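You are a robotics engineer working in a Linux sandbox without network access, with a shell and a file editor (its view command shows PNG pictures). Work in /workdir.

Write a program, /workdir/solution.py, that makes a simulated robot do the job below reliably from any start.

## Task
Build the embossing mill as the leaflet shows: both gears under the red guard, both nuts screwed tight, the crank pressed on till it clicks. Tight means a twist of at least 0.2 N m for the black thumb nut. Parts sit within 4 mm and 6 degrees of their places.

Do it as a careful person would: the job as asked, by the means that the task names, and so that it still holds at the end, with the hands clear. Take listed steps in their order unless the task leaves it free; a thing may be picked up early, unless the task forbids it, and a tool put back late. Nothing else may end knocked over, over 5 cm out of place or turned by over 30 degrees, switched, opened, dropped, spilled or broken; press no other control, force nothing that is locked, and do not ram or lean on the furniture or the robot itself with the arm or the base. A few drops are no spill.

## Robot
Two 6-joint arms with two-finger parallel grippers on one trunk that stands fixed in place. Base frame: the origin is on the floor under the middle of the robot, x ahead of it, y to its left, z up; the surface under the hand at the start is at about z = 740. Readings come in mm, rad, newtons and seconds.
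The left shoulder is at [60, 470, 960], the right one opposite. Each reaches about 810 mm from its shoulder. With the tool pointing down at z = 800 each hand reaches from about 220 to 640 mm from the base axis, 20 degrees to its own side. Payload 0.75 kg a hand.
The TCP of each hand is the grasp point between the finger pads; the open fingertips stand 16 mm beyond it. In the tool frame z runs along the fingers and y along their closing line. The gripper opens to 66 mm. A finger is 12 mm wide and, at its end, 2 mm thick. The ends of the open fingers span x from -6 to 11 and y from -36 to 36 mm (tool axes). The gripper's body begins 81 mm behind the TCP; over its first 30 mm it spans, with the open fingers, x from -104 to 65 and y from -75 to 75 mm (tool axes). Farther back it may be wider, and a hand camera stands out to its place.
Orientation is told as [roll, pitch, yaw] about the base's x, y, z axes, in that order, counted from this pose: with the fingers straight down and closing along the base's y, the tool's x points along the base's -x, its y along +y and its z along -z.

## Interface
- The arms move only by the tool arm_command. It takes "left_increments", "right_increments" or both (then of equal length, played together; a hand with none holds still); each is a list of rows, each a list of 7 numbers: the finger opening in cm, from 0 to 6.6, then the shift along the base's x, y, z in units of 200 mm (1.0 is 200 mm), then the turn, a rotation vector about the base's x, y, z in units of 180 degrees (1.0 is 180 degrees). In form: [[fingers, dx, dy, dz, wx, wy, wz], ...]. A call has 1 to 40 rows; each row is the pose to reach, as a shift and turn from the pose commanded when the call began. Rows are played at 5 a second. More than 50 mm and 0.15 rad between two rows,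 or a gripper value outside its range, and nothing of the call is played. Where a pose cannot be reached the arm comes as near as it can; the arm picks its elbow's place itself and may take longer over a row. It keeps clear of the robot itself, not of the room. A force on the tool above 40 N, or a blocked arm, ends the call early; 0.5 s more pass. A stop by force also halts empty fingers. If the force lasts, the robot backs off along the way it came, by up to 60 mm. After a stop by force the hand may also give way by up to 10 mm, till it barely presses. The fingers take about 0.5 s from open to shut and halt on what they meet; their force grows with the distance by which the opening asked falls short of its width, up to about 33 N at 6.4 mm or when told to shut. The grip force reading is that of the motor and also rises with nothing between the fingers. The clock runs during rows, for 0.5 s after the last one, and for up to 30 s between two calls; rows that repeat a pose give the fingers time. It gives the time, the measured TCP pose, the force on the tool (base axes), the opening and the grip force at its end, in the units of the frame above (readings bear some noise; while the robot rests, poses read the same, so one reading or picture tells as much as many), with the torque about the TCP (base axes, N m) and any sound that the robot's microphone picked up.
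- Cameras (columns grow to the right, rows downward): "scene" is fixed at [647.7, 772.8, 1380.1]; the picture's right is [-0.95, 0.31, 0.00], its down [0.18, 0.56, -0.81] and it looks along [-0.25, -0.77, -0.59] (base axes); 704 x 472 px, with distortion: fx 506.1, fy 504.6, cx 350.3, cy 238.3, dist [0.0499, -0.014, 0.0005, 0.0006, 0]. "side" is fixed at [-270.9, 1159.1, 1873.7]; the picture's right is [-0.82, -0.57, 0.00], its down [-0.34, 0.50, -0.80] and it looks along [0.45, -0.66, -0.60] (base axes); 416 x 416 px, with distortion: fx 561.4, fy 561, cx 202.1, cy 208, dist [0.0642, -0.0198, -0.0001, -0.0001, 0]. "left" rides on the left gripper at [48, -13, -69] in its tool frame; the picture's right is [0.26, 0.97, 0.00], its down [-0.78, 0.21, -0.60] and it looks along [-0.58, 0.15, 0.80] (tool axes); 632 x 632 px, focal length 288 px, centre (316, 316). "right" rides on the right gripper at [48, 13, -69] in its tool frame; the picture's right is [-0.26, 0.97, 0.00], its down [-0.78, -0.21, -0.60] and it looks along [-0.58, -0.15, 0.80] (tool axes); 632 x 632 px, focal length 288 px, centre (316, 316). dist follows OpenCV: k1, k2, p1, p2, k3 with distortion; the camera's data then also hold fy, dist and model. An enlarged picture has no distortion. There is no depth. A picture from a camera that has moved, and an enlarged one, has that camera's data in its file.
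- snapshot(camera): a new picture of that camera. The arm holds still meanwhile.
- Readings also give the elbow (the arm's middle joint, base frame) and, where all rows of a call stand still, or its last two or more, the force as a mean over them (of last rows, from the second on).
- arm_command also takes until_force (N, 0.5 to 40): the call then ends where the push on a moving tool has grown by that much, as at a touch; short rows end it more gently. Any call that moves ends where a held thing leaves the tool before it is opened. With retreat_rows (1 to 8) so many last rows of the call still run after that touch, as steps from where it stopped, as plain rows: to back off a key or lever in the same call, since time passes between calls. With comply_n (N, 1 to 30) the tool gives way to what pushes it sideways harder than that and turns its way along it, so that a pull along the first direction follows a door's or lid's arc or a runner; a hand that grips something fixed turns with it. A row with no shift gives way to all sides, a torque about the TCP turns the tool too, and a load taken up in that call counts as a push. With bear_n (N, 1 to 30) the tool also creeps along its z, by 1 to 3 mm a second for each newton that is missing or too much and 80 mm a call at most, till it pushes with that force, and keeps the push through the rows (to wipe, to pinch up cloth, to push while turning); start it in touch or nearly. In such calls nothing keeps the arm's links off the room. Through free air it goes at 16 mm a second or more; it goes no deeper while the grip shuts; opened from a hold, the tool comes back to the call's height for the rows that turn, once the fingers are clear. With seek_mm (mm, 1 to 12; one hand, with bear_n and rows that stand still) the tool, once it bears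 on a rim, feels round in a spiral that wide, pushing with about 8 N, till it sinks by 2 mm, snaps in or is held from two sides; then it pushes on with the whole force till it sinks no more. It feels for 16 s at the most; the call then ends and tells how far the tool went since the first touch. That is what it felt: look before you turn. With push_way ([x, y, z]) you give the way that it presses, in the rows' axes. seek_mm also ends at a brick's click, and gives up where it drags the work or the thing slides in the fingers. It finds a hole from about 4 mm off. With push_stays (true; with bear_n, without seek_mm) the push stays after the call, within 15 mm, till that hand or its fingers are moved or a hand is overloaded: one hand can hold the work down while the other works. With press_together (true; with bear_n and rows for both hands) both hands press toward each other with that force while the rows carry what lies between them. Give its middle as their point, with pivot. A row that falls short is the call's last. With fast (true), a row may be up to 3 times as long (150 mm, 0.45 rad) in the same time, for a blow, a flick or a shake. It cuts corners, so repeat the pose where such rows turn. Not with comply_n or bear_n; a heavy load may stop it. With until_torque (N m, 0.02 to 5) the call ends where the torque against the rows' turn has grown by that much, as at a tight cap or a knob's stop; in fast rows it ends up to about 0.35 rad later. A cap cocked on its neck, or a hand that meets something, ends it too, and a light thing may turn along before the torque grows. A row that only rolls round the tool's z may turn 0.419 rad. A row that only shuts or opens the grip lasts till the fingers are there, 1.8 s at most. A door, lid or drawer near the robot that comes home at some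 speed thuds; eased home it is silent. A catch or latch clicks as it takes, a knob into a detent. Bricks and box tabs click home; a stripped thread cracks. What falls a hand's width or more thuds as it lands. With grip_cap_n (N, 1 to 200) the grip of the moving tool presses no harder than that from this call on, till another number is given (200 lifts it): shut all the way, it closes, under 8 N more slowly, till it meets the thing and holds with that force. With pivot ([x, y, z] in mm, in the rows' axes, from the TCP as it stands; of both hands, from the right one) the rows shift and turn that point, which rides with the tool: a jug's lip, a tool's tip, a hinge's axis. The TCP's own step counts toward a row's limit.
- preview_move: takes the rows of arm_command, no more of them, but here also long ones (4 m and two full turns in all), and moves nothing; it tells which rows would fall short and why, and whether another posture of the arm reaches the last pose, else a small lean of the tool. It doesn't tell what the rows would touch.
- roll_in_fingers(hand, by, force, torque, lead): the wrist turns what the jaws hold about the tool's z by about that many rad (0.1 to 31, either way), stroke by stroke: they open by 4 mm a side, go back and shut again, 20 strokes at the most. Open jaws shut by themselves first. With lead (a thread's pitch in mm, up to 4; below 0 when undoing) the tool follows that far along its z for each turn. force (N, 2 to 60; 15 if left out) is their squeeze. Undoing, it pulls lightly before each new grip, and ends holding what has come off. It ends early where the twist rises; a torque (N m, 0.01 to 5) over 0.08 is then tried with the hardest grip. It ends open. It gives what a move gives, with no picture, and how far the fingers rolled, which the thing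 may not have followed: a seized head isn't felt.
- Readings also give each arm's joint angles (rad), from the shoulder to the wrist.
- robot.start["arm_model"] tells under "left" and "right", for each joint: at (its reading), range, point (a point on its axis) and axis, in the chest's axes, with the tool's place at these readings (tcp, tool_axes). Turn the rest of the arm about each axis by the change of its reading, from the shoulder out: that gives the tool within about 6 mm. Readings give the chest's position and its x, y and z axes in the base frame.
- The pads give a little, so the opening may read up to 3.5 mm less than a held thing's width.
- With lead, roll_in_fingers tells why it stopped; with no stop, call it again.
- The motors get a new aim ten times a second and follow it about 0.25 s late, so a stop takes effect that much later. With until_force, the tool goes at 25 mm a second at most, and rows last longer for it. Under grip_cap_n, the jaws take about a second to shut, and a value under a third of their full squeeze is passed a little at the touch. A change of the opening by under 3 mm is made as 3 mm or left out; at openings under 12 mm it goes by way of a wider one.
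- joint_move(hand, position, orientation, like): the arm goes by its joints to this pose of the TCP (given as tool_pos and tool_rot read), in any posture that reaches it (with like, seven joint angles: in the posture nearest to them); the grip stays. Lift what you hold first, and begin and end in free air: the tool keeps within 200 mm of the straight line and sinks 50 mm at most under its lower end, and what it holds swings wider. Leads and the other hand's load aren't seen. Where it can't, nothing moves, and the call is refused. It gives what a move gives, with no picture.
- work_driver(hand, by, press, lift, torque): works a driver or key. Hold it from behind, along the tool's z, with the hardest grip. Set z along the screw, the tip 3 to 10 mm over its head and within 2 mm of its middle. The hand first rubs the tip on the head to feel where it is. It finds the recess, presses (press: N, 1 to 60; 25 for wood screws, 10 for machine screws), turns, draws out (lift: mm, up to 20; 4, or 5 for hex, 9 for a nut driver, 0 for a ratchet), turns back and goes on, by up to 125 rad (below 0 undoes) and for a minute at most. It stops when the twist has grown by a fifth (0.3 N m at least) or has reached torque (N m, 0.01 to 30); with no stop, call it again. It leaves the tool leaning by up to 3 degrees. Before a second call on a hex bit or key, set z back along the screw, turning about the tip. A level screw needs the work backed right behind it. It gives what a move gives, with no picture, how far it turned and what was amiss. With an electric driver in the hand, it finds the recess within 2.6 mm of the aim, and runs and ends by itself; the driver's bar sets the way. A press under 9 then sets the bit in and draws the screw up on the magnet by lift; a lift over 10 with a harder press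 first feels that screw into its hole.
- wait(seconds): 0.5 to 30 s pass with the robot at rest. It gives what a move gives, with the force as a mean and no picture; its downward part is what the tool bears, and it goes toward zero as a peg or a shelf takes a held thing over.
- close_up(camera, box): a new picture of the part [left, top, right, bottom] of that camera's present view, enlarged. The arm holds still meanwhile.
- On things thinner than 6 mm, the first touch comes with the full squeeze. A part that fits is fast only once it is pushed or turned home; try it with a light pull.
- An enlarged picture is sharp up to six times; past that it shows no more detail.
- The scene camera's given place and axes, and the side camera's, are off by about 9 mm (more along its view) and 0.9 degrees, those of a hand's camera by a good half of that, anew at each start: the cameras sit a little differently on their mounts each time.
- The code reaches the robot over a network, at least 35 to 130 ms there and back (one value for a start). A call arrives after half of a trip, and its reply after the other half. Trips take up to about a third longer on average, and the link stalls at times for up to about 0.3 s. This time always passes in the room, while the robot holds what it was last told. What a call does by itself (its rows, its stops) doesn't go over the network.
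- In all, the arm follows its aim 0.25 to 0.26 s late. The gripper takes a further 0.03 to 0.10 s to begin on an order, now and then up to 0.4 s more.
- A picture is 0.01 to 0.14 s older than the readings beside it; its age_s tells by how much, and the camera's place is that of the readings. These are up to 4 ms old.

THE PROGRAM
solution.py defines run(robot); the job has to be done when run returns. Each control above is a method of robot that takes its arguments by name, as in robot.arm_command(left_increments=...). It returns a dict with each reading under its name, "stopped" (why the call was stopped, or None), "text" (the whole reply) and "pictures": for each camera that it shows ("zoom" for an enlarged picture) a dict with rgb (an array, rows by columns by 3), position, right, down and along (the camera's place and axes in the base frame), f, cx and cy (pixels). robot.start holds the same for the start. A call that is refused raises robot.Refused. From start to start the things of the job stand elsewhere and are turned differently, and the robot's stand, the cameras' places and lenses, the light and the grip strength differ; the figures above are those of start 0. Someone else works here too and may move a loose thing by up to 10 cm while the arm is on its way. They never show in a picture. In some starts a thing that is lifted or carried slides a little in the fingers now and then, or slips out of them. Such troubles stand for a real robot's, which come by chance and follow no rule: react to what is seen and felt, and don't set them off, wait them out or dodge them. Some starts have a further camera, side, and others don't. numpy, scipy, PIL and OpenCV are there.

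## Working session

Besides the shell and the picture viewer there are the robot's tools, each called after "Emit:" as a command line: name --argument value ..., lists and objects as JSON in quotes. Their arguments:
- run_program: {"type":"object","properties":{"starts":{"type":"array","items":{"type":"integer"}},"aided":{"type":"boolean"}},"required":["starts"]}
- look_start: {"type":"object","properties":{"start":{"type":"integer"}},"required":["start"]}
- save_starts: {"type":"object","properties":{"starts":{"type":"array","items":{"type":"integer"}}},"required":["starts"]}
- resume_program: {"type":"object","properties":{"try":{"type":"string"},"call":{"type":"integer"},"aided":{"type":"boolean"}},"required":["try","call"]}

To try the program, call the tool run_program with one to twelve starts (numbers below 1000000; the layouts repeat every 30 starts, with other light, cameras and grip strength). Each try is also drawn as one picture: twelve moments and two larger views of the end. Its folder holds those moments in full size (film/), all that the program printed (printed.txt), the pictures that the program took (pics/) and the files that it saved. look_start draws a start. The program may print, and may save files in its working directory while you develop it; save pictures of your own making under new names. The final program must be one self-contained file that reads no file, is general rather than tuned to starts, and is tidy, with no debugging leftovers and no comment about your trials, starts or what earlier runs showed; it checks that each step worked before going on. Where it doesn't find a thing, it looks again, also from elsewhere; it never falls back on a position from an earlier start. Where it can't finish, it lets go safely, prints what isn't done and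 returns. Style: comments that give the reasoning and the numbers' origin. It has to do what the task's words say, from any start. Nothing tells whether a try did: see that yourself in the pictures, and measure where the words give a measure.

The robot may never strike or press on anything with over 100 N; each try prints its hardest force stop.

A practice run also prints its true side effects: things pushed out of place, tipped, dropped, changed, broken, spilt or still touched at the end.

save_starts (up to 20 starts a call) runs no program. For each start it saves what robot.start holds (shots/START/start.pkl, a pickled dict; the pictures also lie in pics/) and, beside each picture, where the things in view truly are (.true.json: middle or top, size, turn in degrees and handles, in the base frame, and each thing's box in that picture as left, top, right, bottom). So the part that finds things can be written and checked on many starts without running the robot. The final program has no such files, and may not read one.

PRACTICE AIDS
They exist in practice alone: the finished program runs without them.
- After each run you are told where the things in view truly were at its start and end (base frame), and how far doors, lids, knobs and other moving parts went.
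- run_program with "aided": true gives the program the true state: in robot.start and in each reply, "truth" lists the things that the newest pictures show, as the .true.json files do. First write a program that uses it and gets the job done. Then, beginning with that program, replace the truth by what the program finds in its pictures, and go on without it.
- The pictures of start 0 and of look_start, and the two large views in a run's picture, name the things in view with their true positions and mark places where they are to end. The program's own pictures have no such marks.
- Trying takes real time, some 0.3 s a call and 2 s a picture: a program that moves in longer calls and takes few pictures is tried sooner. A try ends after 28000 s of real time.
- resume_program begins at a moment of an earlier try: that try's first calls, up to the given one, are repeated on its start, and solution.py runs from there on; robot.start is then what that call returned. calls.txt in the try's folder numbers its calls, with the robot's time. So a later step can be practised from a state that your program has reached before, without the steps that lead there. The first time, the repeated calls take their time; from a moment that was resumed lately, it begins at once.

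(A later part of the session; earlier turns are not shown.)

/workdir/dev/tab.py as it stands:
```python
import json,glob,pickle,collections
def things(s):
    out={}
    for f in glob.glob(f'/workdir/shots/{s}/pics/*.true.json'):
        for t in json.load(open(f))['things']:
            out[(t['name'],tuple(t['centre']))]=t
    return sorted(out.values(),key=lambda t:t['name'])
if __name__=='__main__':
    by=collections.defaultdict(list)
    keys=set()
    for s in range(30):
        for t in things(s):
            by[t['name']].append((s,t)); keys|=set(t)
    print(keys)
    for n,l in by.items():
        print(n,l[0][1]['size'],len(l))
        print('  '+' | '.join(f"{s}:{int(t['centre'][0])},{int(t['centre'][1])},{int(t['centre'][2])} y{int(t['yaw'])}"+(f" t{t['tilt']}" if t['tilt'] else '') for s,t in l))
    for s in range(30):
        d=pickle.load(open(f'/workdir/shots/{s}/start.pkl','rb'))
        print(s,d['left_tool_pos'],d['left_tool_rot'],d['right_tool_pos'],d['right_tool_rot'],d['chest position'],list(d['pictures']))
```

```bash
cd /workdir; cat src/i_planning.py src/j_seeing.py src/k_dragging.py
```

```text
# ----------------------------------------------------------------------------------------
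# Choosing grips. A part goes straight to its seat if one grip serves at both ends; if not, it
# is put down on the way, nearer or turned over, and gripped anew. Costs are in units of risk,
# weighed by judgement: one more grip counts 2.
# ----------------------------------------------------------------------------------------

REGRIP = 2.0
BACK_OFF = 30.0         # the last stretch before a grip is straight along the fingers
HAND_HULL = np.vstack([FINGERS[side].corners + Y * side * 20 for side in (1, -1)] + [PALM.corners])


def strain(arm, T):
    """The cost of working with the tool at these poses; infinite where it cannot."""
    q = np.nan_to_num(arm.solve(T))
    tilt = np.arccos((-T[..., 2, 2]).clip(-1, 1))
    # Near full stretch the elbow (bent 1.15 rad at 540 mm, 0.45 at 600) hardly steers the hand.
    cost = 6 * (1.15 - q[..., 2]).clip(0, None) ** 2 + 1.2 * tilt ** 2 + 0.1 * q[..., 3] ** 2 + 0.01 * q[..., 5] ** 2
    fine = (((q > arm.low + 0.1) & (q < arm.high - 0.1)).all(-1) & (q[..., 2] > 0.42) & (q[..., 2] < 2.6)
            & (q[..., 4] > 0.25) & (abs(q[..., 3]) < 1.7) & (tilt < 58 * DEG))
    hull = HAND_HULL @ np.swapaxes(T[fine][:, :3, :3], 1, 2) + T[fine][:, None, :3, 3]
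    fine[fine] = furniture_clearance(hull).min(1, initial=FAR) > 0
    return np.where(fine, cost, np.inf)


def lifted(T, d):
    T = T.copy()
    T[..., :3, 3] += d
    return T


def crowding(room):
    """The cost of passing things by so little; the hand's place is good to about 1.5 mm."""
    return np.inf if room < 0.5 else 0.12 * max(4.5 - room, 0) ** 2


def best_opening(T, width, things):
    """(cost, opening) for coming in to a grip: wide is surer, unless it is crowded."""
    options = []
    for spare, cost in ((14, 0.0), (7, 0.4)):
        gap = min(width + spare, FULL_GAP)
        room = hand_clearance(T, gap, things)
        for back in (12, BACK_OFF) if room > 0.5 else ():
            room = min(room, hand_clearance(shifted(T, -back * T[:3, 2]), gap, things))
        options.append((cost + crowding(room), gap))
        if options[0][0] < 0.4:
            break
    return min(options)


def pick_costs(arm, kind, T, things):
    tools = T @ kind.grips
    costs = np.maximum(strain(arm, tools), strain(arm, lifted(tools, UP * 40))) + kind.costs
    costs[np.isinf(strain(arm, lifted(tools, -BACK_OFF * tools[:, :3, 2])))] = np.inf
    for g in np.flatnonzero(costs < np.inf):
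        costs[g] += best_opening(tools[g], kind.widths[g], things)[0]
    return costs


def seat_costs(arm, seat, base, things):
    """For each grip the least cost of fitting the part, and the part's pose in the mill for it."""
    kind = seat.kind
    goals = np.array([seat.T @ pose(R=R) for R in kind.turns])
    out = base[:3, :3] @ seat.way
    tools = lifted((base @ goals)[:, None] @ kind.grips, out * seat.early)
    costs = 1.5 * np.maximum(strain(arm, tools), strain(arm, lifted(tools, out * (seat.rise - seat.early + 10))))
    if kind.name == 'nut':
        costs[tools[..., 2, 2] > -0.999] = np.inf
    known = {}
    for s, g in np.argwhere(costs < np.inf):
        key = tuple(tools[s, g].round(2).ravel())
        if key not in known:
            known[key] = crowding(hand_clearance(tools[s, g], kind.widths[g] + 5, things) + 1)
        costs[s, g] += known[key] + kind.costs[g]
    return costs.min(0), goals[costs.argmin(0)]


def free_spots(arms, things, radius):
    """Bare places on the table for a part: a few for each arm, and one that both can reach."""
    ground = Ground(things)
    grid = np.stack(np.meshgrid(np.arange(250, 560, 10.0), np.arange(-450, 451, 10.0)), -1).reshape(-1, 2)
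    room = ground.room(grid)
    grid, room = grid[room > radius + 12], room[room > radius + 12]
    reach = [np.linalg.norm(grid - arm.shoulder[:2], axis=1) for arm in arms]
    spots = []
    for miss, count in [(abs(r - 400) / 4, 4) for r in reach] + [(np.maximum(*reach), 1)]:
        merit = np.minimum(room, 110) - miss
        for _ in range(count if len(grid) else 0):
            spots.append(grid[merit.argmax()])
            merit = np.where(np.linalg.norm(grid - spots[-1], axis=1) < 70, -np.inf, merit)
    return spots


class Step:
    """Which arm takes the part by which grip, and the pose to bring it to."""

    def __init__(self, cost, arm, grip, goal, final):
        self.cost, self.arm, self.grip, self.goal, self.final = cost, arm, grip, goal, final


def plan(arms, thing, seat, base, things, keep_free=()):
    """The first step of the cheapest way to its seat (without one: to a free spot), or None."""
    kind, others = thing.kind, [other for other in things if other is not thing]
    picks = np.array([pick_costs(arm, kind, thing.T, others) for arm in arms])
    best = None
    if seat:
        ends, goals = map(np.array, zip(*[seat_costs(arm, seat, base, others) for arm in arms]))
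        a, g = np.unravel_index((picks + ends).argmin(), picks.shape)
        best = Step(picks[a, g] + ends[a, g], arms[a], g, goals[a, g], True)
    places = [kind.resting(down, k * np.pi / 8, (*spot, TABLE_Z))
              for spot in free_spots(arms, others + list(keep_free), kind.shape.radius)
              for down in kind.stands for k in range(16)]
    if places and not (best and best.cost < REGRIP + 0.5):
        tools = np.array(places)[:, None] @ kind.grips
        stages = np.array([np.maximum(strain(arm, tools), strain(arm, lifted(tools, UP * 40))) for arm in arms]) + kind.costs
        checked = np.zeros(stages.shape, bool)
        for _ in range(300):
            # Backward from the seat: the cost of all that is left once the part lies at each place.
            left, chains = ends if seat else np.zeros_like(picks), []
            for _ in range(3 if seat else 1):
                onward = stages + left[:, None]
                lying = onward.min((0, 2)) + REGRIP
                chains.append((onward, stages + lying[:, None]))
                left = chains[-1][1].min(1)
            totals = np.array([picks + down.min(1) for _, down in chains])
            k, a, g = np.unravel_index(totals.argmin(), totals.shape)
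            if not totals[k, a, g] < (best.cost if best else np.inf):
                break
            step = Step(totals[k, a, g], arms[a], g, places[chains[k][1][a, :, g].argmin()], False)
            used = []
            for onward, down in chains[k::-1]:
                p = down[a, :, g].argmin()
                used.append((a, p, g))
                a, g = np.unravel_index(onward[:, p].argmin(), picks.shape)
                used.append((a, p, g))
            # Room for the hand takes long to work out, so only the grips of this series get it.
            hoped = step.cost
            for a, p, g in {index for index in used if not checked[index]}:
                extra = best_opening(tools[p, g], kind.widths[g], others)[0]
                checked[a, p, g] = True
                stages[a, p, g] += extra
                step.cost += extra
            best = step if not best or step.cost < best.cost else best
            if best.cost < hoped + 0.4:
                break
    return best if best and best.cost < np.inf else None
# ----------------------------------------------------------------------------------------
# Finding a part's pose in the hand cameras' pictures.
# ----------------------------------------------------------------------------------------

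GOOD_FIT = 0.42     # true fits score 0.6 to 0.9, false ones stay under 0.45
SCATTER = np.random.default_rng(0).standard_normal((30, 6))


def screens(view, target, things):
    """The fingers and the other things that may hide some of `target`, in the camera's frame."""
    back = inv(view.camera())
    aim = apply(back, target.centre())
    found = view.fingers()
    for thing in things:
        at = apply(back, thing.centre())
        nearest = aim * np.clip(at @ aim / (aim @ aim), 0, 1)
        if thing is not target and norm(at - nearest) < thing.shape.radius + target.shape.radius:
            found.append((thing.shape, back @ thing.T, 0.3))
    return found


def refine(shape, T, cov, camera, view, blockers, slide=0.0):
    """Improves a pose and its covariance by one picture, taken from `camera` in the same frame.

    With `slide` the shape is also sought that many mm to the sides, turned as `cov` allows.
    Gives (score, pose, cov).
    """
    back = inv(camera)
    R = turned(back[:3, :3])
    prior, cov = back @ T, R @ cov @ R.T
    held = np.linalg.inv(cov)
    starts = [prior]
    if slide:
        guesses = [prior] + [nudge(prior, d) for d in SCATTER @ np.linalg.cholesky(cov).T]
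        starts += [S for _, S in search(shape, guesses, view, slide, blockers, keep=4)]

    def merit(fit):
        d = change(prior, fit.T)
        return fit.score - 0.002 * d @ held @ d

    fit = max((fit_edges(shape, S, view, prior, cov, blockers, 2.0) for S in starts), key=merit)
    # Highlights and shadows make false edges close to the true ones, so a poor fit is shaken.
    for d in SCATTER[:12] @ np.linalg.cholesky(cov).T / 2:
        if slide and 0.25 < fit.score < 0.62:
            fit = max(fit, fit_edges(shape, nudge(fit.T, d), view, prior, cov, blockers, 1.2), key=merit)
    return fit.score, camera @ fit.T, R.T @ np.linalg.inv(held + fit.info) @ R


def lying_poses(kind, at, rests):
    """The part lying in each of these ways at the point `at`, at every heading that differs."""
    poses = []
    for down in rests:
        same = sum(R @ down @ down > 0.99 for R in kind.turns)
        count = 1 if same > 2 else (24 if kind.shape.radius < 35 else 48) // same
        poses += [kind.resting(down, 2 * np.pi * k / count / same, at) for k in range(count)]
    return poses


def find(kind, view, at, reach_mm, blockers, rests=None):
    """Seeks a part in any of its ways of lying, with its middle near the point `at`."""
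    camera, shape = view.camera(), kind.shape
    ray = unit(at - camera[:3, 3])
    best = (0.0, None, None)
    for rank, down in enumerate(rests or kind.rests):
        guesses = []
        for T in lying_poses(kind, (0, 0, TABLE_Z + 5), [down]):
            middle = apply(T, shape.middle)
            guesses.append(inv(camera) @ shifted(T, at + ray * (middle[2] - at[2]) / ray[2] - middle))
        for _, S in search(shape, guesses, view, reach_mm, blockers, keep=2):
            score, T, cov = refine(shape, camera @ S, spread((4, 4, 6), (3, 3, 4)), camera, view, blockers, 5.0)
            best = max(best, (score - 0.03 * (rank > 0), T, cov), key=lambda result: result[0])
    return best
# ----------------------------------------------------------------------------------------
# The base is too heavy to lift, and mostly stands beyond where a hand can work from straight
# above. So it is first slid to a place that both arms reach, with the crank's end to the right.
# Pulled by a post it swings round like a trailer, so pulls at the two ends also turn it.
# ----------------------------------------------------------------------------------------

WORKPLACE = np.array([290.0, 20.0, -90 * DEG])
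FOOT_MIDDLE, FOOT_SPREAD = np.array([-8.0, 0.0]), 80.0      # of its friction, fitted to pulls
DRAG_N = 13.0
FOOTPRINT = rounded((-84, 64), (-72, 72), 8.3)
FOOTPRINT = np.vstack([FOOTPRINT[::2]] + [np.linspace(a, b, 8)[1:-1] for a, b in
                                          zip(FOOTPRINT[4::5], np.roll(FOOTPRINT, -5, 0)[::5])])


def flat_turn(points, heading):
    c, s = np.cos(heading), np.sin(heading)
    return np.stack([c * points[..., 0] - s * points[..., 1], s * points[..., 0] + c * points[..., 1]], -1)


def dragged(place, pin, step):
    """The base's place (x, y, heading) after its point `pin` has been pulled by a short step."""
    lever = flat_turn(pin - FOOT_MIDDLE, place[..., 2])
    turn = (lever[..., 0] * step[..., 1] - lever[..., 1] * step[..., 0]) / (FOOT_SPREAD ** 2 + (lever ** 2).sum(-1))
    at = place[..., :2] + flat_turn(pin, place[..., 2]) + step
    heading = place[..., 2] + turn
    return np.concatenate([at - flat_turn(pin, heading), heading[..., None]], -1)


def misplacement(place):
    """In mm of pulling still to do: a radian of turning takes about 200."""
    return (np.linalg.norm(place[..., :2] - WORKPLACE[:2], axis=-1) + 200 * abs(wrap(place[..., 2] - WORKPLACE[2])))


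def plan_pulls(place, arms, ground):
    """First pulls (pin, step, count of steps) of the best series, found by a beam search."""
    pins = np.repeat([(POST_X, 0.0), (-POST_X, 0.0)], 24, 0)
    steps = np.tile(circle(10.0, sides=24), (2, 1))
    shoulders = np.array([arm.shoulder[:2] for arm in arms])

    def room(places):
        return ground.room(places[..., None, :2] + flat_turn(FOOTPRINT, places[..., None, 2])).min(-1)

    def reach(places):
        at = places[..., :2] + flat_turn(pins, places[..., 2])
        return np.linalg.norm(at[..., None, :] - shoulders, axis=-1)

    beam, paid, firsts, series = place[None], np.zeros(1), None, []
    for _ in range(7):
        places = np.repeat(beam[:, None], 48, 1)
        allowed, cost = reach(places) < 715, np.repeat(paid[:, None], 48, 1) + 12
        least = np.minimum(room(beam), 8)[:, None] - 1
        found = []
        for count in range(1, 23):
            places = dragged(places, pins, steps)
            spare, far = room(places), reach(places)
            allowed &= (far < 715) & ((spare >= least) & (places[..., 0] > 262))[..., None]
            cost = cost + 0.5 + 0.3 * (18 - spare).clip(0, None) + 0.03 * (far.min(-1) - 590).clip(0, None)
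            parent, pull = np.nonzero(allowed.any(-1))
            first = pull * 100 + count if firsts is None else firsts[parent]
            found.append((places[parent, pull], cost[parent, pull], first))
        places, cost, first = (np.concatenate(column) for column in zip(*found))
        if not len(cost):
            break
        merit = cost + misplacement(places)
        order = np.argsort(merit)
        cells = np.c_[places[order, :2] / 25, wrap(places[order, 2]) / 0.2].round()
        order = order[np.sort(np.unique(cells, axis=0, return_index=True)[1])][:60]
        beam, paid, firsts = places[order], cost[order], first[order]
        series += zip(paid + 2 * misplacement(beam), misplacement(beam), firsts)
    return [(left, pins[first // 100], steps[first // 100], first % 100) for _, left, first in sorted(series)]
```

```bash
cd /workdir; cat src/l_hands.py dev/x_common.py dev/x_asm1.py
```

```text
# ----------------------------------------------------------------------------------------
# Getting about, looking, picking up and putting down.
# ----------------------------------------------------------------------------------------

class Setback(Exception):
    """A step did not work out; the job looks again and plans anew."""


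def backed(T, mm):
    return shifted(T, -mm * T[:3, 2])


class Hands:
    def __init__(self, robot):
        self.robot = robot
        self.arms = [Arm(robot, 'left'), Arm(robot, 'right')]
        self.calibration = Calibration(self.arms)
        self.base = Thing(SHAPES['base'], self.calibration.base(), KINDS['base'])
        self.things = []
        self.busy = None            # the arm that is not parked

    def others(self, thing):
        return [other for other in self.things if other is not thing]

    def parking(self, arm):
        """High over its own side, out of the other arm's way."""
        return pose((330, -400 * arm.sign, 1080), DOWN)

    def park(self):
        if self.busy:
            arm, self.busy = self.busy, None
            arm.swing(route(arm, arm.inverse(self.parking(arm)), self.things), fast=True)

    def travel(self, arm, T):
        if self.busy is not arm:
            self.park()
            arm.jump(arm.inverse(self.parking(arm)))    # a stop of either hand resets both commands
        self.busy = arm
        goal = arm.solve(T)
        if np.isnan(goal).any():
            raise Setback('out of reach')
        stopped = arm.swing(route(arm, goal, self.things), fast=not arm.held)
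        note('travel', change(arm.tool(), T)[:3], (arm.q - goal) * 1000, stopped or '')
        if stopped:
            raise Setback(stopped)

    # --- looking ---

    def viewpoints(self, point, distance, arms, avoid=None):
        """(arm, tool pose) for looking at a point, best first; not along the way `avoid`."""
        options = []
        for arm in arms:
            heading = np.arctan2(*(point - arm.shoulder)[1::-1])
            for tilt, side, roll, far in itertools.product((0, 0.25, 0.5, 0.75), (-0.8, 0, 0.8), (-1.5, 0, 1.5), (1, 1.3, 1.7)):
                R = rot_z(heading + side) @ rot_y(-tilt) @ rot_z(roll) @ DOWN
                # Seen nearly along the tool's axis, a thing shows clear of the fingers.
                way = R @ unit((-0.1, 0, 1))
                T = pose(point - way * distance * far - R @ arm.mount[:3, 3], R)
                cost = 3 * (far - 1) + 3 * abs(np.arccos(-way[2]) - 0.5) + 0.3 * abs(roll) + 0.5 * (arm is not self.busy)
                options.append((cost + (0 if avoid is None else 30 * max(way @ avoid - 0.85, 0)), arm, T))
        costs = [cost + 0.5 * strain(arm, T[None])[0] for cost, arm, T in options]
        for k in np.argsort(costs)[:np.isfinite(costs).sum()]:
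            _, arm, T = options[k]
            eye = apply(T, arm.mount[:3, 3])
            sight = np.linspace(eye, point + 45 * unit(eye - point), 30)
            if hand_clearance(T, FULL_GAP, self.things) > 15 and clearance(sight, np.zeros(30), self.things) > 6:
                yield arm, T

    def in_the_way(self, view, thing):
        if view.arm.held:
            view.arm.held.T = view.arm.tool(view.q) @ view.arm.hold
        return screens(view, thing, self.things)

    def see_base(self, arm):
        view = close_view(arm, self.base.corners(), 20)
        fit = self.calibration.fit_base(view, self.in_the_way(view, self.base))
        note('base', round(fit.score, 2), fit.count, show=(view, self.base.shape, fit.T))
        if fit.score < GOOD_FIT:
            return False
        surprise = self.calibration.learn(view, fit)
        note('   surprise', surprise, self.calibration.place * (1, 1, 1 / DEG))
        self.base.T = self.calibration.base()
        for thing in self.things:
            if thing.fitted is not None:
                thing.T = self.base.T @ thing.fitted
        return True

    def see(self, arm, thing, slide):
        """Looks at a thing that should be about where it was. Gives how far off it is, or None."""
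        view = close_view(arm, thing.corners(), slide + 8)
        cov = thing.cov + spread(0.4 * slide, 0.5 * slide)
        score, T, cov = refine(thing.shape, thing.T, cov, view.camera(), view, self.in_the_way(view, thing), slide)
        note('see', thing.kind.name, round(score, 2), change(thing.T, T)[:3], change(thing.T, T)[3:] / DEG, T[:3, 3],
             show=(view, thing.shape, inv(view.camera()) @ T))
        if score < GOOD_FIT:
            return None
        moved = np.linalg.norm(apply(T, thing.shape.corners) - thing.corners(), axis=1).max()
        thing.T, thing.cov = T, cov
        return moved

    def see_held(self, arm, view=None, slide=3.0):
        """Measures how the part sits in the fingers."""
        thing = arm.held
        view = view or close_view(arm, apply(arm.tool() @ arm.hold, thing.shape.corners), 8)
        # Between the fingers it can slide and swing, but hardly go sideways.
        pinch = carry(arm.hold[:3, 3] - (TIP_X, 0, TIP_Z - 2))
        cov = pinch @ spread((2, 0.4, 2), (1.5, 5, 1.5)) @ pinch.T
        score, hold, _ = refine(thing.shape, arm.hold, cov, arm.mount, view, self.in_the_way(view, thing), slide)
        note('held', round(score, 2), change(arm.hold, hold)[:3], change(arm.hold, hold)[3:] / DEG, arm.gap,
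             show=(view, thing.shape, inv(arm.mount) @ hold))
        if score >= GOOD_FIT:
            arm.hold = hold
        return score >= GOOD_FIT

    # --- gripping ---

    def approach(self, arm, thing, g):
        """Brings the open hand to a little before the grip."""
        T, others = thing.T @ thing.kind.grips[g], self.others(thing)
        arm.opening = best_opening(T, thing.kind.widths[g], others)[1]
        for back in (75, 50, BACK_OFF):
            start = backed(T, back)
            if np.isfinite(strain(arm, start[None])[0]) and all(
                    hand_clearance(backed(T, b), arm.opening, others) > 3 for b in range(back, 30, -15)):
                break
        self.travel(arm, start)

    def close_on(self, arm, thing, g):
        width = thing.kind.widths[g]
        arm.settle(thing.T @ thing.kind.grips[g], 2.5)
        arm.grip(0)
        note('gap', arm.gap, width)
        if not width - 4.5 < arm.gap < width + 3.5:
            arm.grip(min(width + 12, FULL_GAP))
            self.withdraw(arm)
            raise Setback('the fingers did not close on it')

    def pick(self, arm, thing, g):
        G = thing.kind.grips[g]
        self.approach(arm, thing, g)
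        moved = self.see(arm, thing, 8)
        if moved is None or moved > 15:
            raise Setback('it is not where it was')
        arm.follow(arm.line(backed(thing.T @ G, 16)))
        moved = self.see(arm, thing, 3)
        if moved is None or moved > 5:
            self.withdraw(arm)
            raise Setback('it is not where it was')
        self.close_on(arm, thing, g)
        # Shutting centres the part and squares it to the fingers; the rest of the miss stays.
        miss = change(inv(G), inv(arm.tool()) @ thing.T)
        arm.held, arm.hold = thing, nudge(inv(G), miss * (1, 0, 1, 0, 1, 0))
        arm.follow(arm.line(shifted(arm.tool(), UP * 40)))
        if not self.see_held(arm):
            raise Setback('it is not in the fingers')

    def withdraw(self, arm, mm=45.0):
        """Draws the open hand back along its fingers, or as much of that as it can."""
        for way in (backed(arm.tool(), mm), shifted(arm.tool(), UP * mm)):
            path = arm.line(way)
            if not np.isnan(path).any():
                return arm.follow(path, hold=0)
        return arm.swing([raised(arm.q, mm / 500)])

    def let_go(self, arm, spare=7.0):
        thing = arm.held
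        thing.T, thing.cov = arm.tool() @ arm.hold, spread(2, 4)
        arm.held = None
        arm.grip(min(arm.gap + spare, FULL_GAP))

    def put_down(self, arm, place):
        thing = arm.held
        self.travel(arm, shifted(place, UP * 35) @ inv(arm.hold))
        if not self.see_held(arm):
            raise Setback('it is not in the fingers')
        arm.follow(arm.line(shifted(place, UP * 8) @ inv(arm.hold)), hold=0)
        arm.follow(arm.line(shifted(place, -UP * 1.5) @ inv(arm.hold), 3.0))
        self.let_go(arm, 10)
        self.withdraw(arm)
        if self.see(arm, thing, 5) is None:
            raise Setback('it did not stay as it was put')

    # --- sliding the base ---

    def pull(self, pin, step, count):
        """Makes one pull, or as much of it as a hand can follow. False if none can begin it."""
        kind, others = self.base.kind, self.others(self.base)
        near = np.flatnonzero(abs(apply_each(kind.grips, (TIP_X, 0, TIP_Z))[:, 0] - pin[0]) < 5)
        pins = apply_each(kind.grips[near], (TIP_X, 0, TIP_Z))[:, :2]
        places = [np.tile(self.calibration.place, (len(near), 1))]
        for _ in range(count):
            places.append(dragged(places[-1], pins, step))
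        tools = np.array([[self.calibration.base(p) for p in row] for row in places]) @ kind.grips[near]
        options = []
        for arm in self.arms:
            costs = strain(arm, tools)
            costs[0] += strain(arm, lifted(tools[0], -50 * tools[0, :, :3, 2]))
            costs[1:][abs(np.diff(arm.solve(tools)[..., 5], axis=0)) > 1] = np.inf
            costs = np.maximum.accumulate(costs)
            for k, n in enumerate(np.isfinite(costs).sum(0) - 1):
                if n >= min(count, 3):
                    options.append((costs[n, k] + kind.costs[near[k]] + 0.4 * (count - n), arm, k, n))
        for _, arm, k, n in sorted(options, key=lambda option: option[0]):
            if min(hand_clearance(T, 60, others) for T in tools[:n + 1:2, k]) > 4:
                break
        else:
            return False
        g = near[k]
        note('pull', arm.name, pin, step, count, n, kind.widths[g], np.arccos(-tools[0, k, 2, 2]) / DEG)
        arm.opening = min(kind.widths[g] + 16, FULL_GAP)
        start = next(T for T in (backed(tools[0, k], mm) for mm in (85, 70, 50)) if np.isfinite(strain(arm, T[None])[0]))
        self.travel(arm, start)
        if not self.see_base(arm):
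            raise Setback('the base is not where it was')
        arm.follow(arm.line(backed(self.base.T @ kind.grips[g], 10)), hold=0)
        self.close_on(arm, self.base, g)
        for first in range(0, n, 5):
            places = [self.calibration.place]
            for _ in range(min(5, n - first)):
                places.append(dragged(places[-1], pins[k], step))
            path = arm.solve(np.array([self.calibration.base(p) for p in places[1:]]) @ kind.grips[g])
            if np.isnan(path).any() or abs(path[:, 5] - arm.q[5]).max() > 1:
                break
            arm.resistance = np.r_[-DRAG_N * unit(step), 0]
            stopped = arm.follow(path, hold=1)
            T = arm.tool() @ inv(kind.grips[g])
            note('  pulled', change(arm.tool(), arm.tool(path[-1]))[:3], arm.force, arm.gap, places[-1] * (1, 1, 1 / DEG), stopped or '')
            self.calibration.place = np.r_[T[:2, 3], places[-1][2] + wrap(np.arctan2(T[1, 0], T[0, 0]) - places[-1][2])]
            self.calibration.loosen(4, 4)
            self.base.T = self.calibration.base()
            if not self.see_base(arm) or stopped or arm.gap < kind.widths[g] - 4:
                break
        arm.resistance = np.zeros(3)
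        arm.follow([arm.q], hold=0)
        arm.grip(min(kind.widths[g] + 16, FULL_GAP))
        self.withdraw(arm, 80)
        self.calibration.loosen(2, 2)
        if not self.see_base(arm):
            raise Setback('the base is not where it was')
        return True
import os,pickle,sys,time,json
sys.path.insert(0,'/workdir/dev')
from tab import things as true_things
np.set_printoptions(suppress=True,linewidth=200,precision=1,floatmode='fixed')
START=int(os.getcwd().split('start')[-1].split('_')[0]); LOG=open('log.txt','w'); os.makedirs('fit',exist_ok=True)
SEEN=set()
class Counted:
    calls=0; clock=0
    def __init__(s,robot): s.r=robot; s.start=robot.start; s.Refused=robot.Refused
    def __getattr__(s,k):
        f=getattr(s.r,k)
        def g(**kw):
            Counted.calls+=1; r=f(**kw); Counted.clock=r.get('clock',Counted.clock)
            if k not in('snapshot','close_up'):
                t=said(r)
                if t not in SEEN or r.get('stopped'): note('    SAID',k,t[:400]); SEEN.add(t)
            return r
        return g
NSHOW=[0]
def note(*a,show=None):
    tag=''
    if show and show[2] is not None:
        view,shape,T=show; img=np.ascontiguousarray(view.rgb[:,:,::-1]); _,_,uv,n=outline(shape,T,view,view.fingers())
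        for p,b in zip(uv,n):
            t=np.array([b[1],-b[0]])*2; cv2.line(img,tuple(np.round((p-t)*16).astype(int)),tuple(np.round((p+t)*16).astype(int)),(0,255,0),1,cv2.LINE_AA,4)
        NSHOW[0]+=1; tag=f'#{NSHOW[0]}'; cv2.imwrite(f'fit/{NSHOW[0]:03d}.jpg',img)
    print(f'{Counted.calls}',*[round(float(x),2) if isinstance(x,(float,np.floating)) else x for x in a],tag,file=LOG,flush=True)
def said(r): return ' | '.join(l for l in r['text'].split('\n') if not l.startswith(('left_','right_','chest','clock','left j','right j'))).strip()
NAMES={'mill base':'base','bronze bearing':'bronze','black spacer bearing':'spacer','white top bearing':'white','plain steel roller':'steel','engraved brass roller':'brass','top plate':'plate','feed table':'table','gear guard':'guard','black thumb nut':'nut','crank':'crank'}
def truth_pose(t):
    k=NAMES[t['name']]; S=SHAPES[k]; y=t['yaw']*DEG; R=rot_z(y)
    if k in('steel','brass'): R=rot_z(y+np.pi/2)
    if k=='crank': R=rot_z(y-np.pi/2)@rot_x(np.pi/2)
    return k,pose(np.array(t['centre'])-R@S.middle,R)
class Saver(pickle.Pickler):
    def persistent_id(s,o):
        if isinstance(o,Counted): return 'robot'
        if isinstance(o,Kind): return 'kind '+o.name
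        if isinstance(o,Shape):
            for k,v in SHAPES.items():
                if v is o: return 'shape '+k
        if isinstance(o,type) and o.__name__ in globals() and globals()[o.__name__] is o: return 'class '+o.__name__
def checkpoint(job,name):
    Saver(open(f'ck_{Counted.calls}.pkl','wb')).dump(job); note('CHECKPOINT',name,Counted.clock,round(time.process_time()))
def restore(robot,path):
    class L(pickle.Unpickler):
        def persistent_load(s,p): return robot if p=='robot' else {'kind':KINDS,'shape':SHAPES,'class':globals()}[p.split()[0]][p.split()[1]]
    Counted.calls=int(path.split('ck_')[1][:-4]); return L(open(path,'rb')).load()
def resumed(robot):
    """the checkpoint whose time matches this resumed start, if any"""
    if 'arm_model' in robot.start and robot.start.get('clock',1)==0: return None
    job=restore(robot,json.load(open('/workdir/dev/resume.json'))[str(START)])
    robot.start=pickle.load(open(f'/workdir/shots/{START%30}/start.pkl','rb')); return job
def view_pose(a,p,dist,tilt,roll=0,side=0):
    d=p-a.shoulder; h=np.arctan2(d[1],d[0])+side
    R=rot_z(h)@rot_y(-tilt)@rot_z(roll)@DOWN
    v=R@unit([-.15,0,1]); cam=p-v*dist
    return pose(cam-R@a.mount[:3,3],R)
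def look_poses(job,a,p,cands):
    for c in cands:
        T=view_pose(a,p,*c)
        if strain(a,T[None])[0]<3 and hand_clearance(T,66,job.things)>15 and T[2,3]>850: yield T
def setup(job):
    for a in job.arms:
        note('mount',find_mount(a,View(a,job.robot.start['pictures'][a.name]))); a.jump(a.inverse(job.parking(a)))
    for t in true_things(START%30):
        k,T=truth_pose(t)
        if k=='base':
            c=job.calibration; c.place=np.r_[T[:2,3],t['yaw']*DEG]; c.cov[22:,22:]=np.diag([100,100,.01]); job.base.T=c.base(); job.things.append(job.base)
        else: job.things.append(Thing(SHAPES[k],T,KINDS[k],spread(4,4)))
    for a in job.arms:
        for T in list(look_poses(job,a,job.base.centre(),[(330,.5,0,0),(280,.6,1.2,.4),(280,.6,-1.2,-.4),(330,.8,0,0),(330,.9,.5,0)]))[:3]:
            job.travel(a,T); job.see_base(a)
MATS=[Thing(Shape([box((380,700),(60,440),(0,8))]),pose((0,0,740))),Thing(Shape([box((380,700),(-480,-160),(0,8))]),pose((0,0,740)))]
FLOG=open('follow.txt','w'); _follow=Arm.follow
def follow_logged(s,path,**kw):
    q0=s.q; r=_follow(s,path,**kw); print(json.dumps(dict(c=Counted.calls,t=Counted.clock,arm=s.name,q0=list(q0),goal=list(path[-1]),prev=list(path[-2] if len(path)>1 else q0),n=len(path),way=list(s.way),q=list(s.q),trim=list(s.trim),w=s.held.kind.weight if s.held else 0,res=norm(s.resistance),kw=str(kw),stop=r)),file=FLOG,flush=True); return r
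Arm.follow=follow_logged
def refind(job,t):
    a,T=next(job.viewpoints(t.centre(),190,job.arms)); job.travel(a,T)
    v=close_view(a,t.centre()[None],t.shape.radius+25); sc,T,cov=find(t.kind,v,t.centre(),15,job.in_the_way(v,t))
    note('find',t.kind.name,sc,apply(T,t.shape.middle)-t.centre(),T[2,:3],show=(v,t.shape,inv(v.camera())@T)); t.T,t.cov=T,cov
def drag(job):
    place=Thing(job.base.shape,job.calibration.base(WORKPLACE)); g=Ground([place])
    for t in job.others(job.base):
        if g.room(t.corners()[:,:2]).min()<45:
            refind(job,t); st=plan(job.arms,t,None,job.base.T,job.things,[place]+MATS); job.pick(st.arm,t,st.grip); job.put_down(st.arm,st.goal)
    for k in range(8):
        if misplacement(job.calibration.place)<45: break
        for left,pin,step,count in plan_pulls(job.calibration.place,job.arms,Ground(job.others(job.base))):
            if job.pull(pin,step,count): break
exec(open('/workdir/dev/x_common.py').read())
def sight(job,arm,seat):
    thing=arm.held; low=thing.shape.corners[thing.shape.corners@seat.way<thing.shape.low@seat.way+20]
    entry=apply(job.base.T@shifted(seat.T,seat.way*seat.rise),low)
    view=close_view(arm,np.vstack([entry,apply(arm.tool()@arm.hold,low)]),18)
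    job.see_held(arm,view,0)
    B=job.base.T; A=carry(B[:3,3]-entry.mean(0))
    sc,T,cov=refine(job.base.shape,B,A@spread(1.2,.25)@A.T,view.camera(),view,job.in_the_way(view,job.base))
    A=carry(entry.mean(0)-B[:3,3])
    note('local',sc,apply(T@inv(B),entry.mean(0))-entry.mean(0),change(B,T)[3:]/DEG,np.sqrt(np.diag(A@cov@A.T))[:3],show=(view,job.base.shape,inv(view.camera())@T))
    return inv(T)@arm.tool(view.q)@arm.hold
def resync(arm): arm.rest()
def feel(job,arm,way,n,mm):
    t=Counted.clock; T=arm.tool(); kw=dict(seek_mm=mm) if mm else {}
    r=arm.read(job.robot.arm_command(**{arm.name+'_increments':[[arm.opening/10,0,0,0,0,0,0]]*(2 if mm else 15)},bear_n=n,push_way=list(way),**kw))
    note('  FEEL',n,mm,'took',Counted.clock-t,change(T,arm.tool())[:3],change(T,arm.tool())[3:]/DEG,arm.force,arm.gap); q=arm.q; resync(arm); note('  resync',(arm.q-q)*1000)
def screw(job,arm,nut,goal,left):
    def tq(): return np.array(arm.reply[arm.name+'_wrist_torque'])*100
    def at(left,roll):
        T=arm.tool(); R=rot_z(np.arctan2(T[1,1],T[0,1])-np.pi/2)@DOWN
        q=arm.solve(pose(apply(job.base.T@goal,UP*(left-1+TIP_Z)),R)); q[5]=roll*arm.sign; return q
    def height():
        nut.T=job.base.T@shifted(goal,UP*left); nut.cov=spread((.5,.5,2),1); job.see(arm,nut,2); return nut.T[2,3]-740-goal[2,3]
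    arm.held=None; first=True
    for k in range(14):
        t=Counted.clock
        if not first:
            arm.opening=36; arm.follow([arm.q]*2+[at(left,-2.3)],hold=1,fast=True); left=max(height(),0); arm.grip(0,grip_cap_n=12)
        first=False; g=arm.gap; r0=arm.q[5]*arm.sign
        q=arm.q.copy(); q[5]=2.3*arm.sign
        stop=arm.follow([q],hold=0,fast=True,until_torque=.12); note('  STROKE',k,Counted.clock-t,left,arm.q[5]*arm.sign-r0,g,arm.gap,tq(),arm.force,change(arm.tool(at(left,0)),arm.tool())[:3],stop or '')
        left=max(left-(arm.q[5]*arm.sign-r0)/6.28,0)
        if stop: arm.rest()
        if stop and left<1.5: break
    arm.opening=36; arm.follow([arm.q]*2+[at(left,-1)],hold=1,fast=True); left=height(); arm.grip(0,grip_cap_n=200); note('  T0',tq(),left)
    for k in range(10):
        q=arm.aim.copy(); q[5]+=.04*arm.sign; arm.play([q]*2); note('  T',k,arm.q[5]*arm.sign,(arm.q[5]-q[5])*1000,tq())
        if abs(tq()[2])>42: break
    arm.follow([arm.q],hold=0); arm.grip(36); note('  H',height())
def fit(job,arm,seat,goal,off=(0,0,0)):
    thing=arm.held; name=thing.kind.name
    job.travel(arm,job.base.T@shifted(goal,seat.way*(seat.rise+25))@inv(arm.hold)); job.see_held(arm); job.see_base(arm)
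    B=job.base.T; aim=goal@inv(arm.hold); way=-B[:3,:3]@seat.way
    def go(*hs,**kw):
        return arm.follow(arm.solve(np.array([B@shifted(aim,seat.way*(seat.rise+h)) for h in hs])),**kw)
    def measure(tag):
        nonlocal aim
        P=sight(job,arm,seat); e=change(goal,P); h=e[:3]@seat.way; side=e[:3]-h*seat.way; enc=change(B@aim,arm.tool())
        note('  '+tag,side,h-seat.rise,'left',h,e[3:]/DEG,arm.force,'enc',B[:3,:3].T@enc[:3])
        aim=goal@inv(P)@inv(B)@arm.tool()
        return h-seat.rise
    go(18,13,9,5); measure('HOVER')
    for k in range(4):
        aim=shifted(aim,np.array(off)*(k==0))
        go(8,10,7,4,2,0,-2,-4,-6 if name!='nut' else -4); h=measure('DOWN')
        if name=='nut': break
        if h>-3: feel(job,arm,way,5,3); h=measure('FELT')
        if h<-3: break
    else: raise Setback('stuck')
    if name=='nut':
        if h>-2: feel(job,arm,way,4,2); h=measure('FELT')
        screw(job,arm,thing,goal,h+seat.rise)
    else:
        if name=='crank':
            for n in(8,14,20): feel(job,arm,way,n,0); measure('PRESSED')
        else:
            if h+seat.rise>25 and name in('steel','brass'): go(*np.linspace(h,20-seat.rise,6)[1:]); h=measure('MID')
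            if h+seat.rise>seat.early+1.5: go(*np.linspace(h,seat.early-seat.rise-2,int((h+seat.rise)/6)+3)[1:]); measure('SEAT')
        job.let_go(arm)
    job.withdraw(arm,30+seat.rise); thing.fitted=goal; thing.T=job.base.T@goal; seat.thing=thing; job.see_base(arm); job.see(arm,thing,3)
def run(robot):
    robot=Counted(robot); job=resumed(robot)
    if not job:
        job=Hands(robot); job.seats=leaflet(); setup(job); checkpoint(job,'setup'); drag(job); checkpoint(job,'dragged')
    for seat in job.seats:
        if seat.thing: continue
        off=(1.5,2,0) if seat.kind.name=='spacer' else (0,0,0)
        for k in range(5):
            arm=job.busy
            if arm and arm.held:
                fit(job,arm,seat,min((seat.T@pose(R=R) for R in seat.kind.turns),key=lambda G:strain(arm,(job.base.T@G@inv(arm.hold))[None])[0]),off); break
            ts=[t for t in job.things if t.kind is seat.kind and t.fitted is None]
            t=min(ts,key=lambda t:(lambda s:s.cost if s else 99)(plan(job.arms,t,seat,job.base.T,job.things,MATS)))
            if t.shape.radius<30: refind(job,t)
            st=plan(job.arms,t,seat,job.base.T,job.things,MATS); note('PLAN',seat.kind.name,st.cost,st.arm.name,st.final)
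            job.pick(st.arm,t,st.grip)
            if st.final: checkpoint(job,'holding '+seat.kind.name); fit(job,st.arm,seat,st.goal,off); break
            job.put_down(st.arm,st.goal)
        checkpoint(job,'done '+seat.kind.name)
_run=run
def run(robot):
    try: _run(robot)
    except Exception:
        import traceback; note(traceback.format_exc()[-900:]); print('EXC')
```

```bash
cd /workdir; cut -c1-260 runs/017_start1/log.txt | tail -40; ls runs/017_start1 runs/017_start1/fit; cat dev/lib.py dev/build.py dev/mont.py; ls dev
```

```text
332     SAID arm_command  
334 travel [ 1.3 -0.8  0.2] [ 3.2 -4.0  4.2 -8.2  0.7 10.2]  
335 find nut 0.63 [ 1.4 -0.1  0.0] [ 0.0 -0.0  1.0] #1
335 PLAN nut 0.89 left True 
336 travel [1.6 1.1 1.8] [ 5.3  5.5  2.6  4.1 -4.7  2.5]  
337 see nut 0.6 [ 0.1  0.1 -0.3] [ 0.5 -0.5  0.7] [274.6 349.6 747.4] #2
339 see nut 0.55 [-0.6  0.3 -0.7] [ 0.9  2.1 -0.1] [274.1 350.0 746.7] #3
340 settle [0.4 0.7 0.0] [0.0 0.1 0.0] [ 4.2 -0.5  1.5 -2.9 -3.2  6.5]  
341 gap 24.9 25.6 
343 held 0.62 [ 2.2  0.0 -0.5] [-0.3  1.6  0.1] 24.9 #4
343 CHECKPOINT holding nut 493.3 4 
344 travel [-2.5 -0.0 -0.4] [ -3.1   9.5 -19.1  -2.4  12.6  -6.4]  
345 held 0.57 [ 0.1 -0.0 -0.1] [0.1 0.2 0.1] 24.9 #5
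346 base 0.8 161 #6
346    surprise 7.59 [319.8  23.7 -94.4] 
348 held 0.53 [-0.0 -0.0  0.0] [0.1 0.1 0.1] 24.9 #7
348 local 0.91 [-0.1 -0.4  0.3] [-0.0 -0.0 -0.0] [0.2 0.8 0.8] #8
348   HOVER [1.5 2.3 0.0] 6.0 left 14.5 [ 0.0 -0.1 -0.0] [ 1.6 -1.2  0.0] enc [ 0.9  0.1 15.3] 
350 held 0.54 [0.4 0.0 0.1] [0.1 0.2 0.2] 24.8 #9
350 local 0.84 [-0.1 -0.1 -0.0] [-0.0  0.0 -0.0] [0.6 0.6 1.0] #10
350   DOWN [ 0.2 -0.0  0.0] -2.64 left 5.86 [-0.1  0.0 -0.0] [ 4.3 -7.5  2.0] enc [0.8 0.5 5.2] 
351   STROKE 0 3.4 5.86 2.23 24.8 24.8 [-14.0 -14.0   8.0] [-11.6  17.1   0.4] [-5.0  1.5 -2.1]  
352 rew
    arm.opening=36; arm.follow([arm.q]*2+[at(left,-2.3)],hold=1,fast=True); left=max(height(),0); arm.grip(0,grip_cap_n=12)
                    ~~~~~~~~~~^^^^^^^^^^^^^^^^^^^^^^^^^^^^^^^^^^^^^^^^^^^^
  File "<string>", line 77, in follow_logged
  File "solution.py", line 700, in follow
    return self.play(aims, fast=fast, **options)
           ~~~~~~~~~^^^^^^^^^^^^^^^^^^^^^^^^^^^^
  File "solution.py", line 675, in play
    reply = self.read(self.robot.arm_command(**{self.name + '_increments': rows}, **options))
                      ~~~~~~~~~~~~~~~~~~~~~~^^^^^^^^^^^^^^^^^^^^^^^^^^^^^^^^^^^^^^^^^^^^^^^^
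  File "<string>", line 13, in g
           ~~~~~~~~~~~~^^
Refused: row 3 steps farther than a row can; nothing moved
 
runs/017_start1:
calls.txt
ck_343.pkl
film
film.png
fit
follow.txt
log.txt
pics
printed.txt
solution.py

runs/017_start1/fit:
001.jpg
002.jpg
003.jpg
004.jpg
005.jpg
006.jpg
007.jpg
008.jpg
009.jpg
010.jpg
import os
os.environ['OPENBLAS_NUM_THREADS']='1'
import sys,json,pickle,glob,time
sys.path.insert(0,'/workdir/dev')
import build; build.load(globals())
from mont import mont
from tab import things
np.set_printoptions(suppress=True,linewidth=200,precision=2)
def loadpic(f):
    j=json.load(open(f[:-4]+'.json')); p=Picture(cv2.imread(f)[:,:,::-1].copy(),j['f'],j['cx'],j['cy'])
    p.C=pose(j['position'],Rotation.from_matrix(np.c_[j['right'],j['down'],j['along']]).as_matrix()); p.name=f
    return p
def draw(p,items,up=1,img=None):
    img=cv2.resize(np.ascontiguousarray(p.rgb[:,:,::-1]),None,fx=up,fy=up) if img is None else img
    for it in items:
        shape,T=it[:2]; bl=it[2] if len(it)>2 else (); col=it[3] if len(it)>3 else (0,255,0)
        _,_,uv,n=outline(shape,T,p,bl)
        for a,b in zip((uv+.5)*up-.5,n):
            t=np.array([b[1],-b[0]])*1.5*up
            cv2.line(img,tuple(np.round((a-t)*16).astype(int)),tuple(np.round((a+t)*16).astype(int)),col,1,cv2.LINE_AA,4)
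    return img
import glob,os,sys
def source(upto='z'):
    return '\n\n'.join(open(f).read() for f in sorted(glob.glob('/workdir/src/*.py')) if os.path.basename(f)[0]<=upto)
def load(g,upto='z'):
    for f in sorted(glob.glob('/workdir/src/*.py')):
        if os.path.basename(f)[0]<=upto: exec(compile(open(f).read(),f,'exec'),g)
if __name__=='__main__':
    s=source()
    if len(sys.argv)>1: s+='\n\n'+open(sys.argv[1]).read()
    open('/workdir/solution.py','w').write(s); compile(s,'solution.py','exec')
import cv2,numpy as np,sys,glob
def mont(ims,cols,size,out='/tmp/a.png',labels=None):
    o=[]
    for k,i in enumerate(ims):
        if isinstance(i,str): lab=i.split('/')[-1][:-4]; i=cv2.imread(i)
        else: lab=str(k)
        if labels: lab=labels[k]
        s=size/max(i.shape[:2]); i=cv2.resize(i,None,fx=s,fy=s,interpolation=cv2.INTER_AREA)
        i=cv2.copyMakeBorder(i,0,size-i.shape[0],0,size-i.shape[1],0); cv2.putText(i,lab,(3,15),0,.5,(0,255,255),1); o.append(i)
    while len(o)%cols: o.append(np.zeros_like(o[0]))
    cv2.imwrite(out,np.vstack([np.hstack(o[k:k+cols]) for k in range(0,len(o),cols)]))
if __name__=='__main__': mont(sys.argv[3:],int(sys.argv[1]),int(sys.argv[2]))
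__pycache__
build.py
cal1.py
cal2.py
cal3.py
cal4.py
cal5.py
cal6.py
cal7.py
cal8.py
ed.py
ekf1.py
fb.py
fb2.py
fb3.py
ff.py
ff2.py
fitshape.py
fl.py
fl2.py
fp.py
fp2.py
kin.py
lib.py
mock.py
mont.py
ortho.py
pl1.py
pl2.py
resume.json
st1.py
t1.py
t2.py
t3.py
tab.py
x_asm1.py
x_cal.py
x_common.py
x_drag.py
x_step.py
```

View /workdir/start0/pics/000_scene.png

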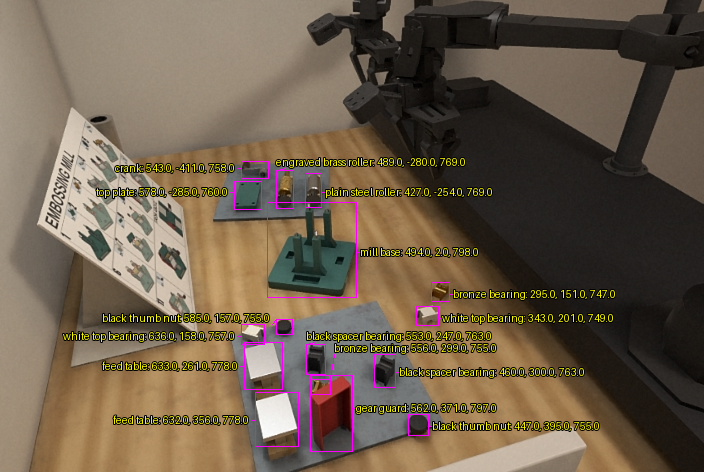

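```bash
cd /workdir; python3 dev/mont.py 3 420 runs/017_start1/fit/00{1,2,3,4,7,9}.jpg
```

```text
(no output)
```

View /tmp/a.png

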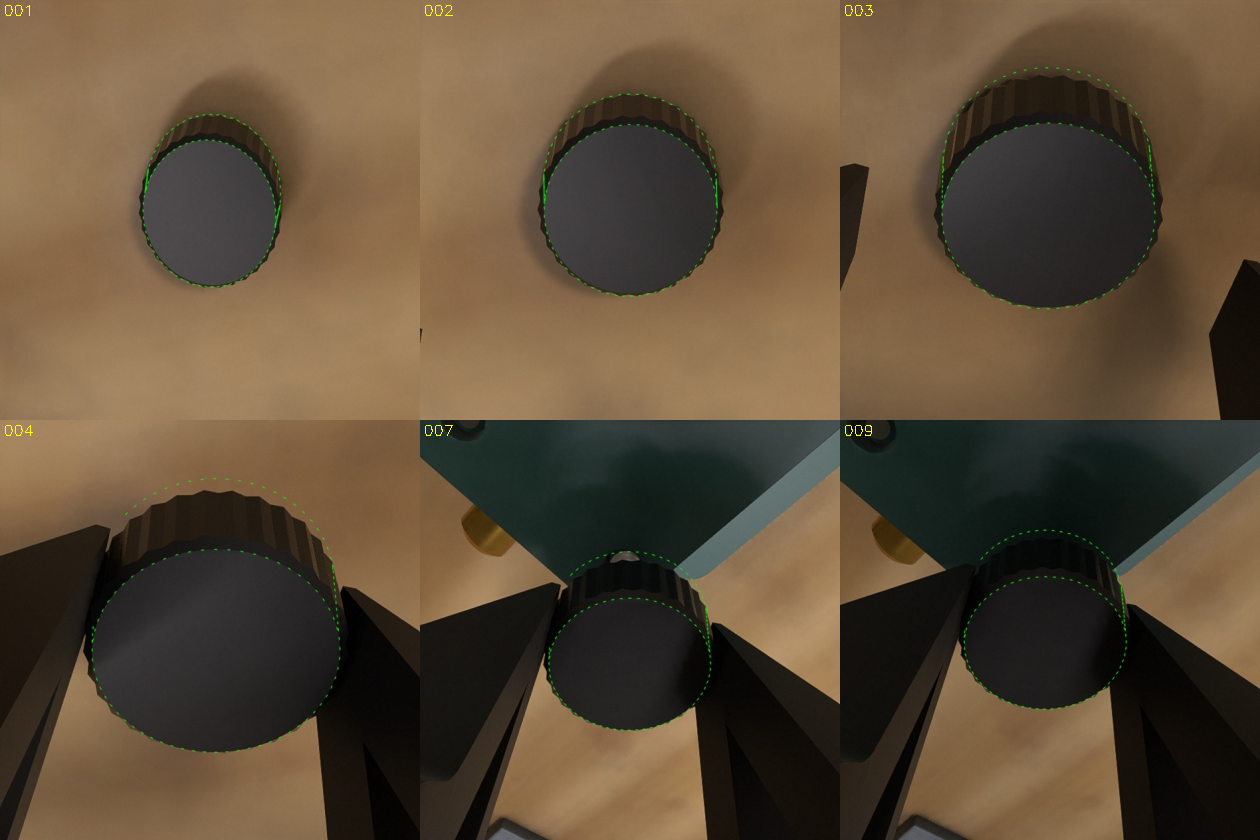

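```bash
cd /workdir; ls runs/017_start1/pics | head -30; cat dev/fitshape.py | head -40; ls runs/008_start20/pics | head -60 | tr '\n' ' '
```

```text
376_zoom.json
376_zoom.png
380_zoom.json
380_zoom.png
382_zoom.json
382_zoom.png
384_zoom.json
384_zoom.png
388_zoom.json
388_zoom.png
390_zoom.json
390_zoom.png
391_zoom.json
391_zoom.png
393_zoom.json
393_zoom.png
396_zoom.json
396_zoom.png
from lib import *
def shapefit(make,par,views,iters=4,sig=1.5,free=None,psig=2.,blk=None):
    """views: list of [picture,T]; adjusts par and poses together"""
    names=[k for k in par if free is None or k in free]; p0=dict(par)
    for it in range(iters):
        S=make(par); allc=lambda s:np.vstack([b.corners for b in s])
        c0=allc(S.solids+S.cuts); D=[]
        class Lite:
            def __init__(s,a,b=(),**k): s.b=list(a)+list(b)
        for k in names:
            q=dict(par); q[k]+=.01; dc=(allc(make(q,Lite).b)-c0)/.01
            D.append(dc[S.ends[:,0]]*(1-S.share)+dc[S.ends[:,1]]*S.share)
        D=np.array(D); n=len(names); H=np.eye(n)/psig**2; g=np.array([p0[k]-par[k] for k in names])/psig**2; back=[]; sc=[]
        for v in views:
            p,T=v[:2]; bl=v[2] if len(v)>2 else ()
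            f=fit_edges(S,T,p,T,spread(10,5),bl,reach_mm=sig); T=v[1]=f.T; sc.append(f.score)
            idx,P,uv,nr=outline(S,T,p,bl); s=max(1.2,sig*.5*p.f/P[:,2].mean())
            off,sure=edge_candidates(p,uv,nr,int(2.5*s)+3,1)
            near=sure*np.exp(-.5*(off/s)**2); k=near.argmax(1); w=near.max(1); r=off[np.arange(len(k)),k]
            push=np.c_[nr,-(nr*P[:,:2]).sum(1)/P[:,2]]*(p.f/P[:,2:]); Jp=np.c_[push,np.cross(P-T[:3,3],push)]
            Js=np.einsum('knd,nd->nk',D[:,idx],push@T[:3,:3]); w=w/4
            A=(Jp*w[:,None]).T@Jp+np.linalg.inv(spread(10,5)); B=(Jp*w[:,None]).T@Js; Ai=np.linalg.inv(A); b=Jp.T@(w*r)
            H+=(Js*w[:,None]).T@Js-B.T@Ai@B; g+=Js.T@(w*r)-B.T@Ai@b; back.append((Ai,B,b))
        d=np.linalg.solve(H,g)
        for k,x in zip(names,d): par[k]+=x
        for v,(Ai,B,b) in zip(views,back): v[1]=nudge(v[1],Ai@(b-B@d))
    print('sig',sig,'score',np.array(sc)); print({k:round(float(par[k]),2) for k in names})
    return make(par)
000_left.json 000_left.png 000_right.json 000_right.png 000_scene.json 000_scene.png 000_side.json 000_side.png 005_zoom.json 005_zoom.png 007_zoom.json 007_zoom.png 009_zoom.json 009_zoom.png 012_zoom.json 012_zoom.png 014_zoom.json 014_zoom.png 016_zoom.json 016_zoom.png 019_zoom.json 019_zoom.png 021_zoom.json 021_zoom.png 023_zoom.json 023_zoom.png 026_zoom.json 026_zoom.png 028_zoom.json 028_zoom.png 030_zoom.json 030_zoom.png 033_zoom.json 033_zoom.png 035_zoom.json 035_zoom.png 038_zoom.json 038_zoom.png 040_zoom.json 040_zoom.png 043_zoom.json 043_zoom.png 045_zoom.json 045_zoom.png 
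```

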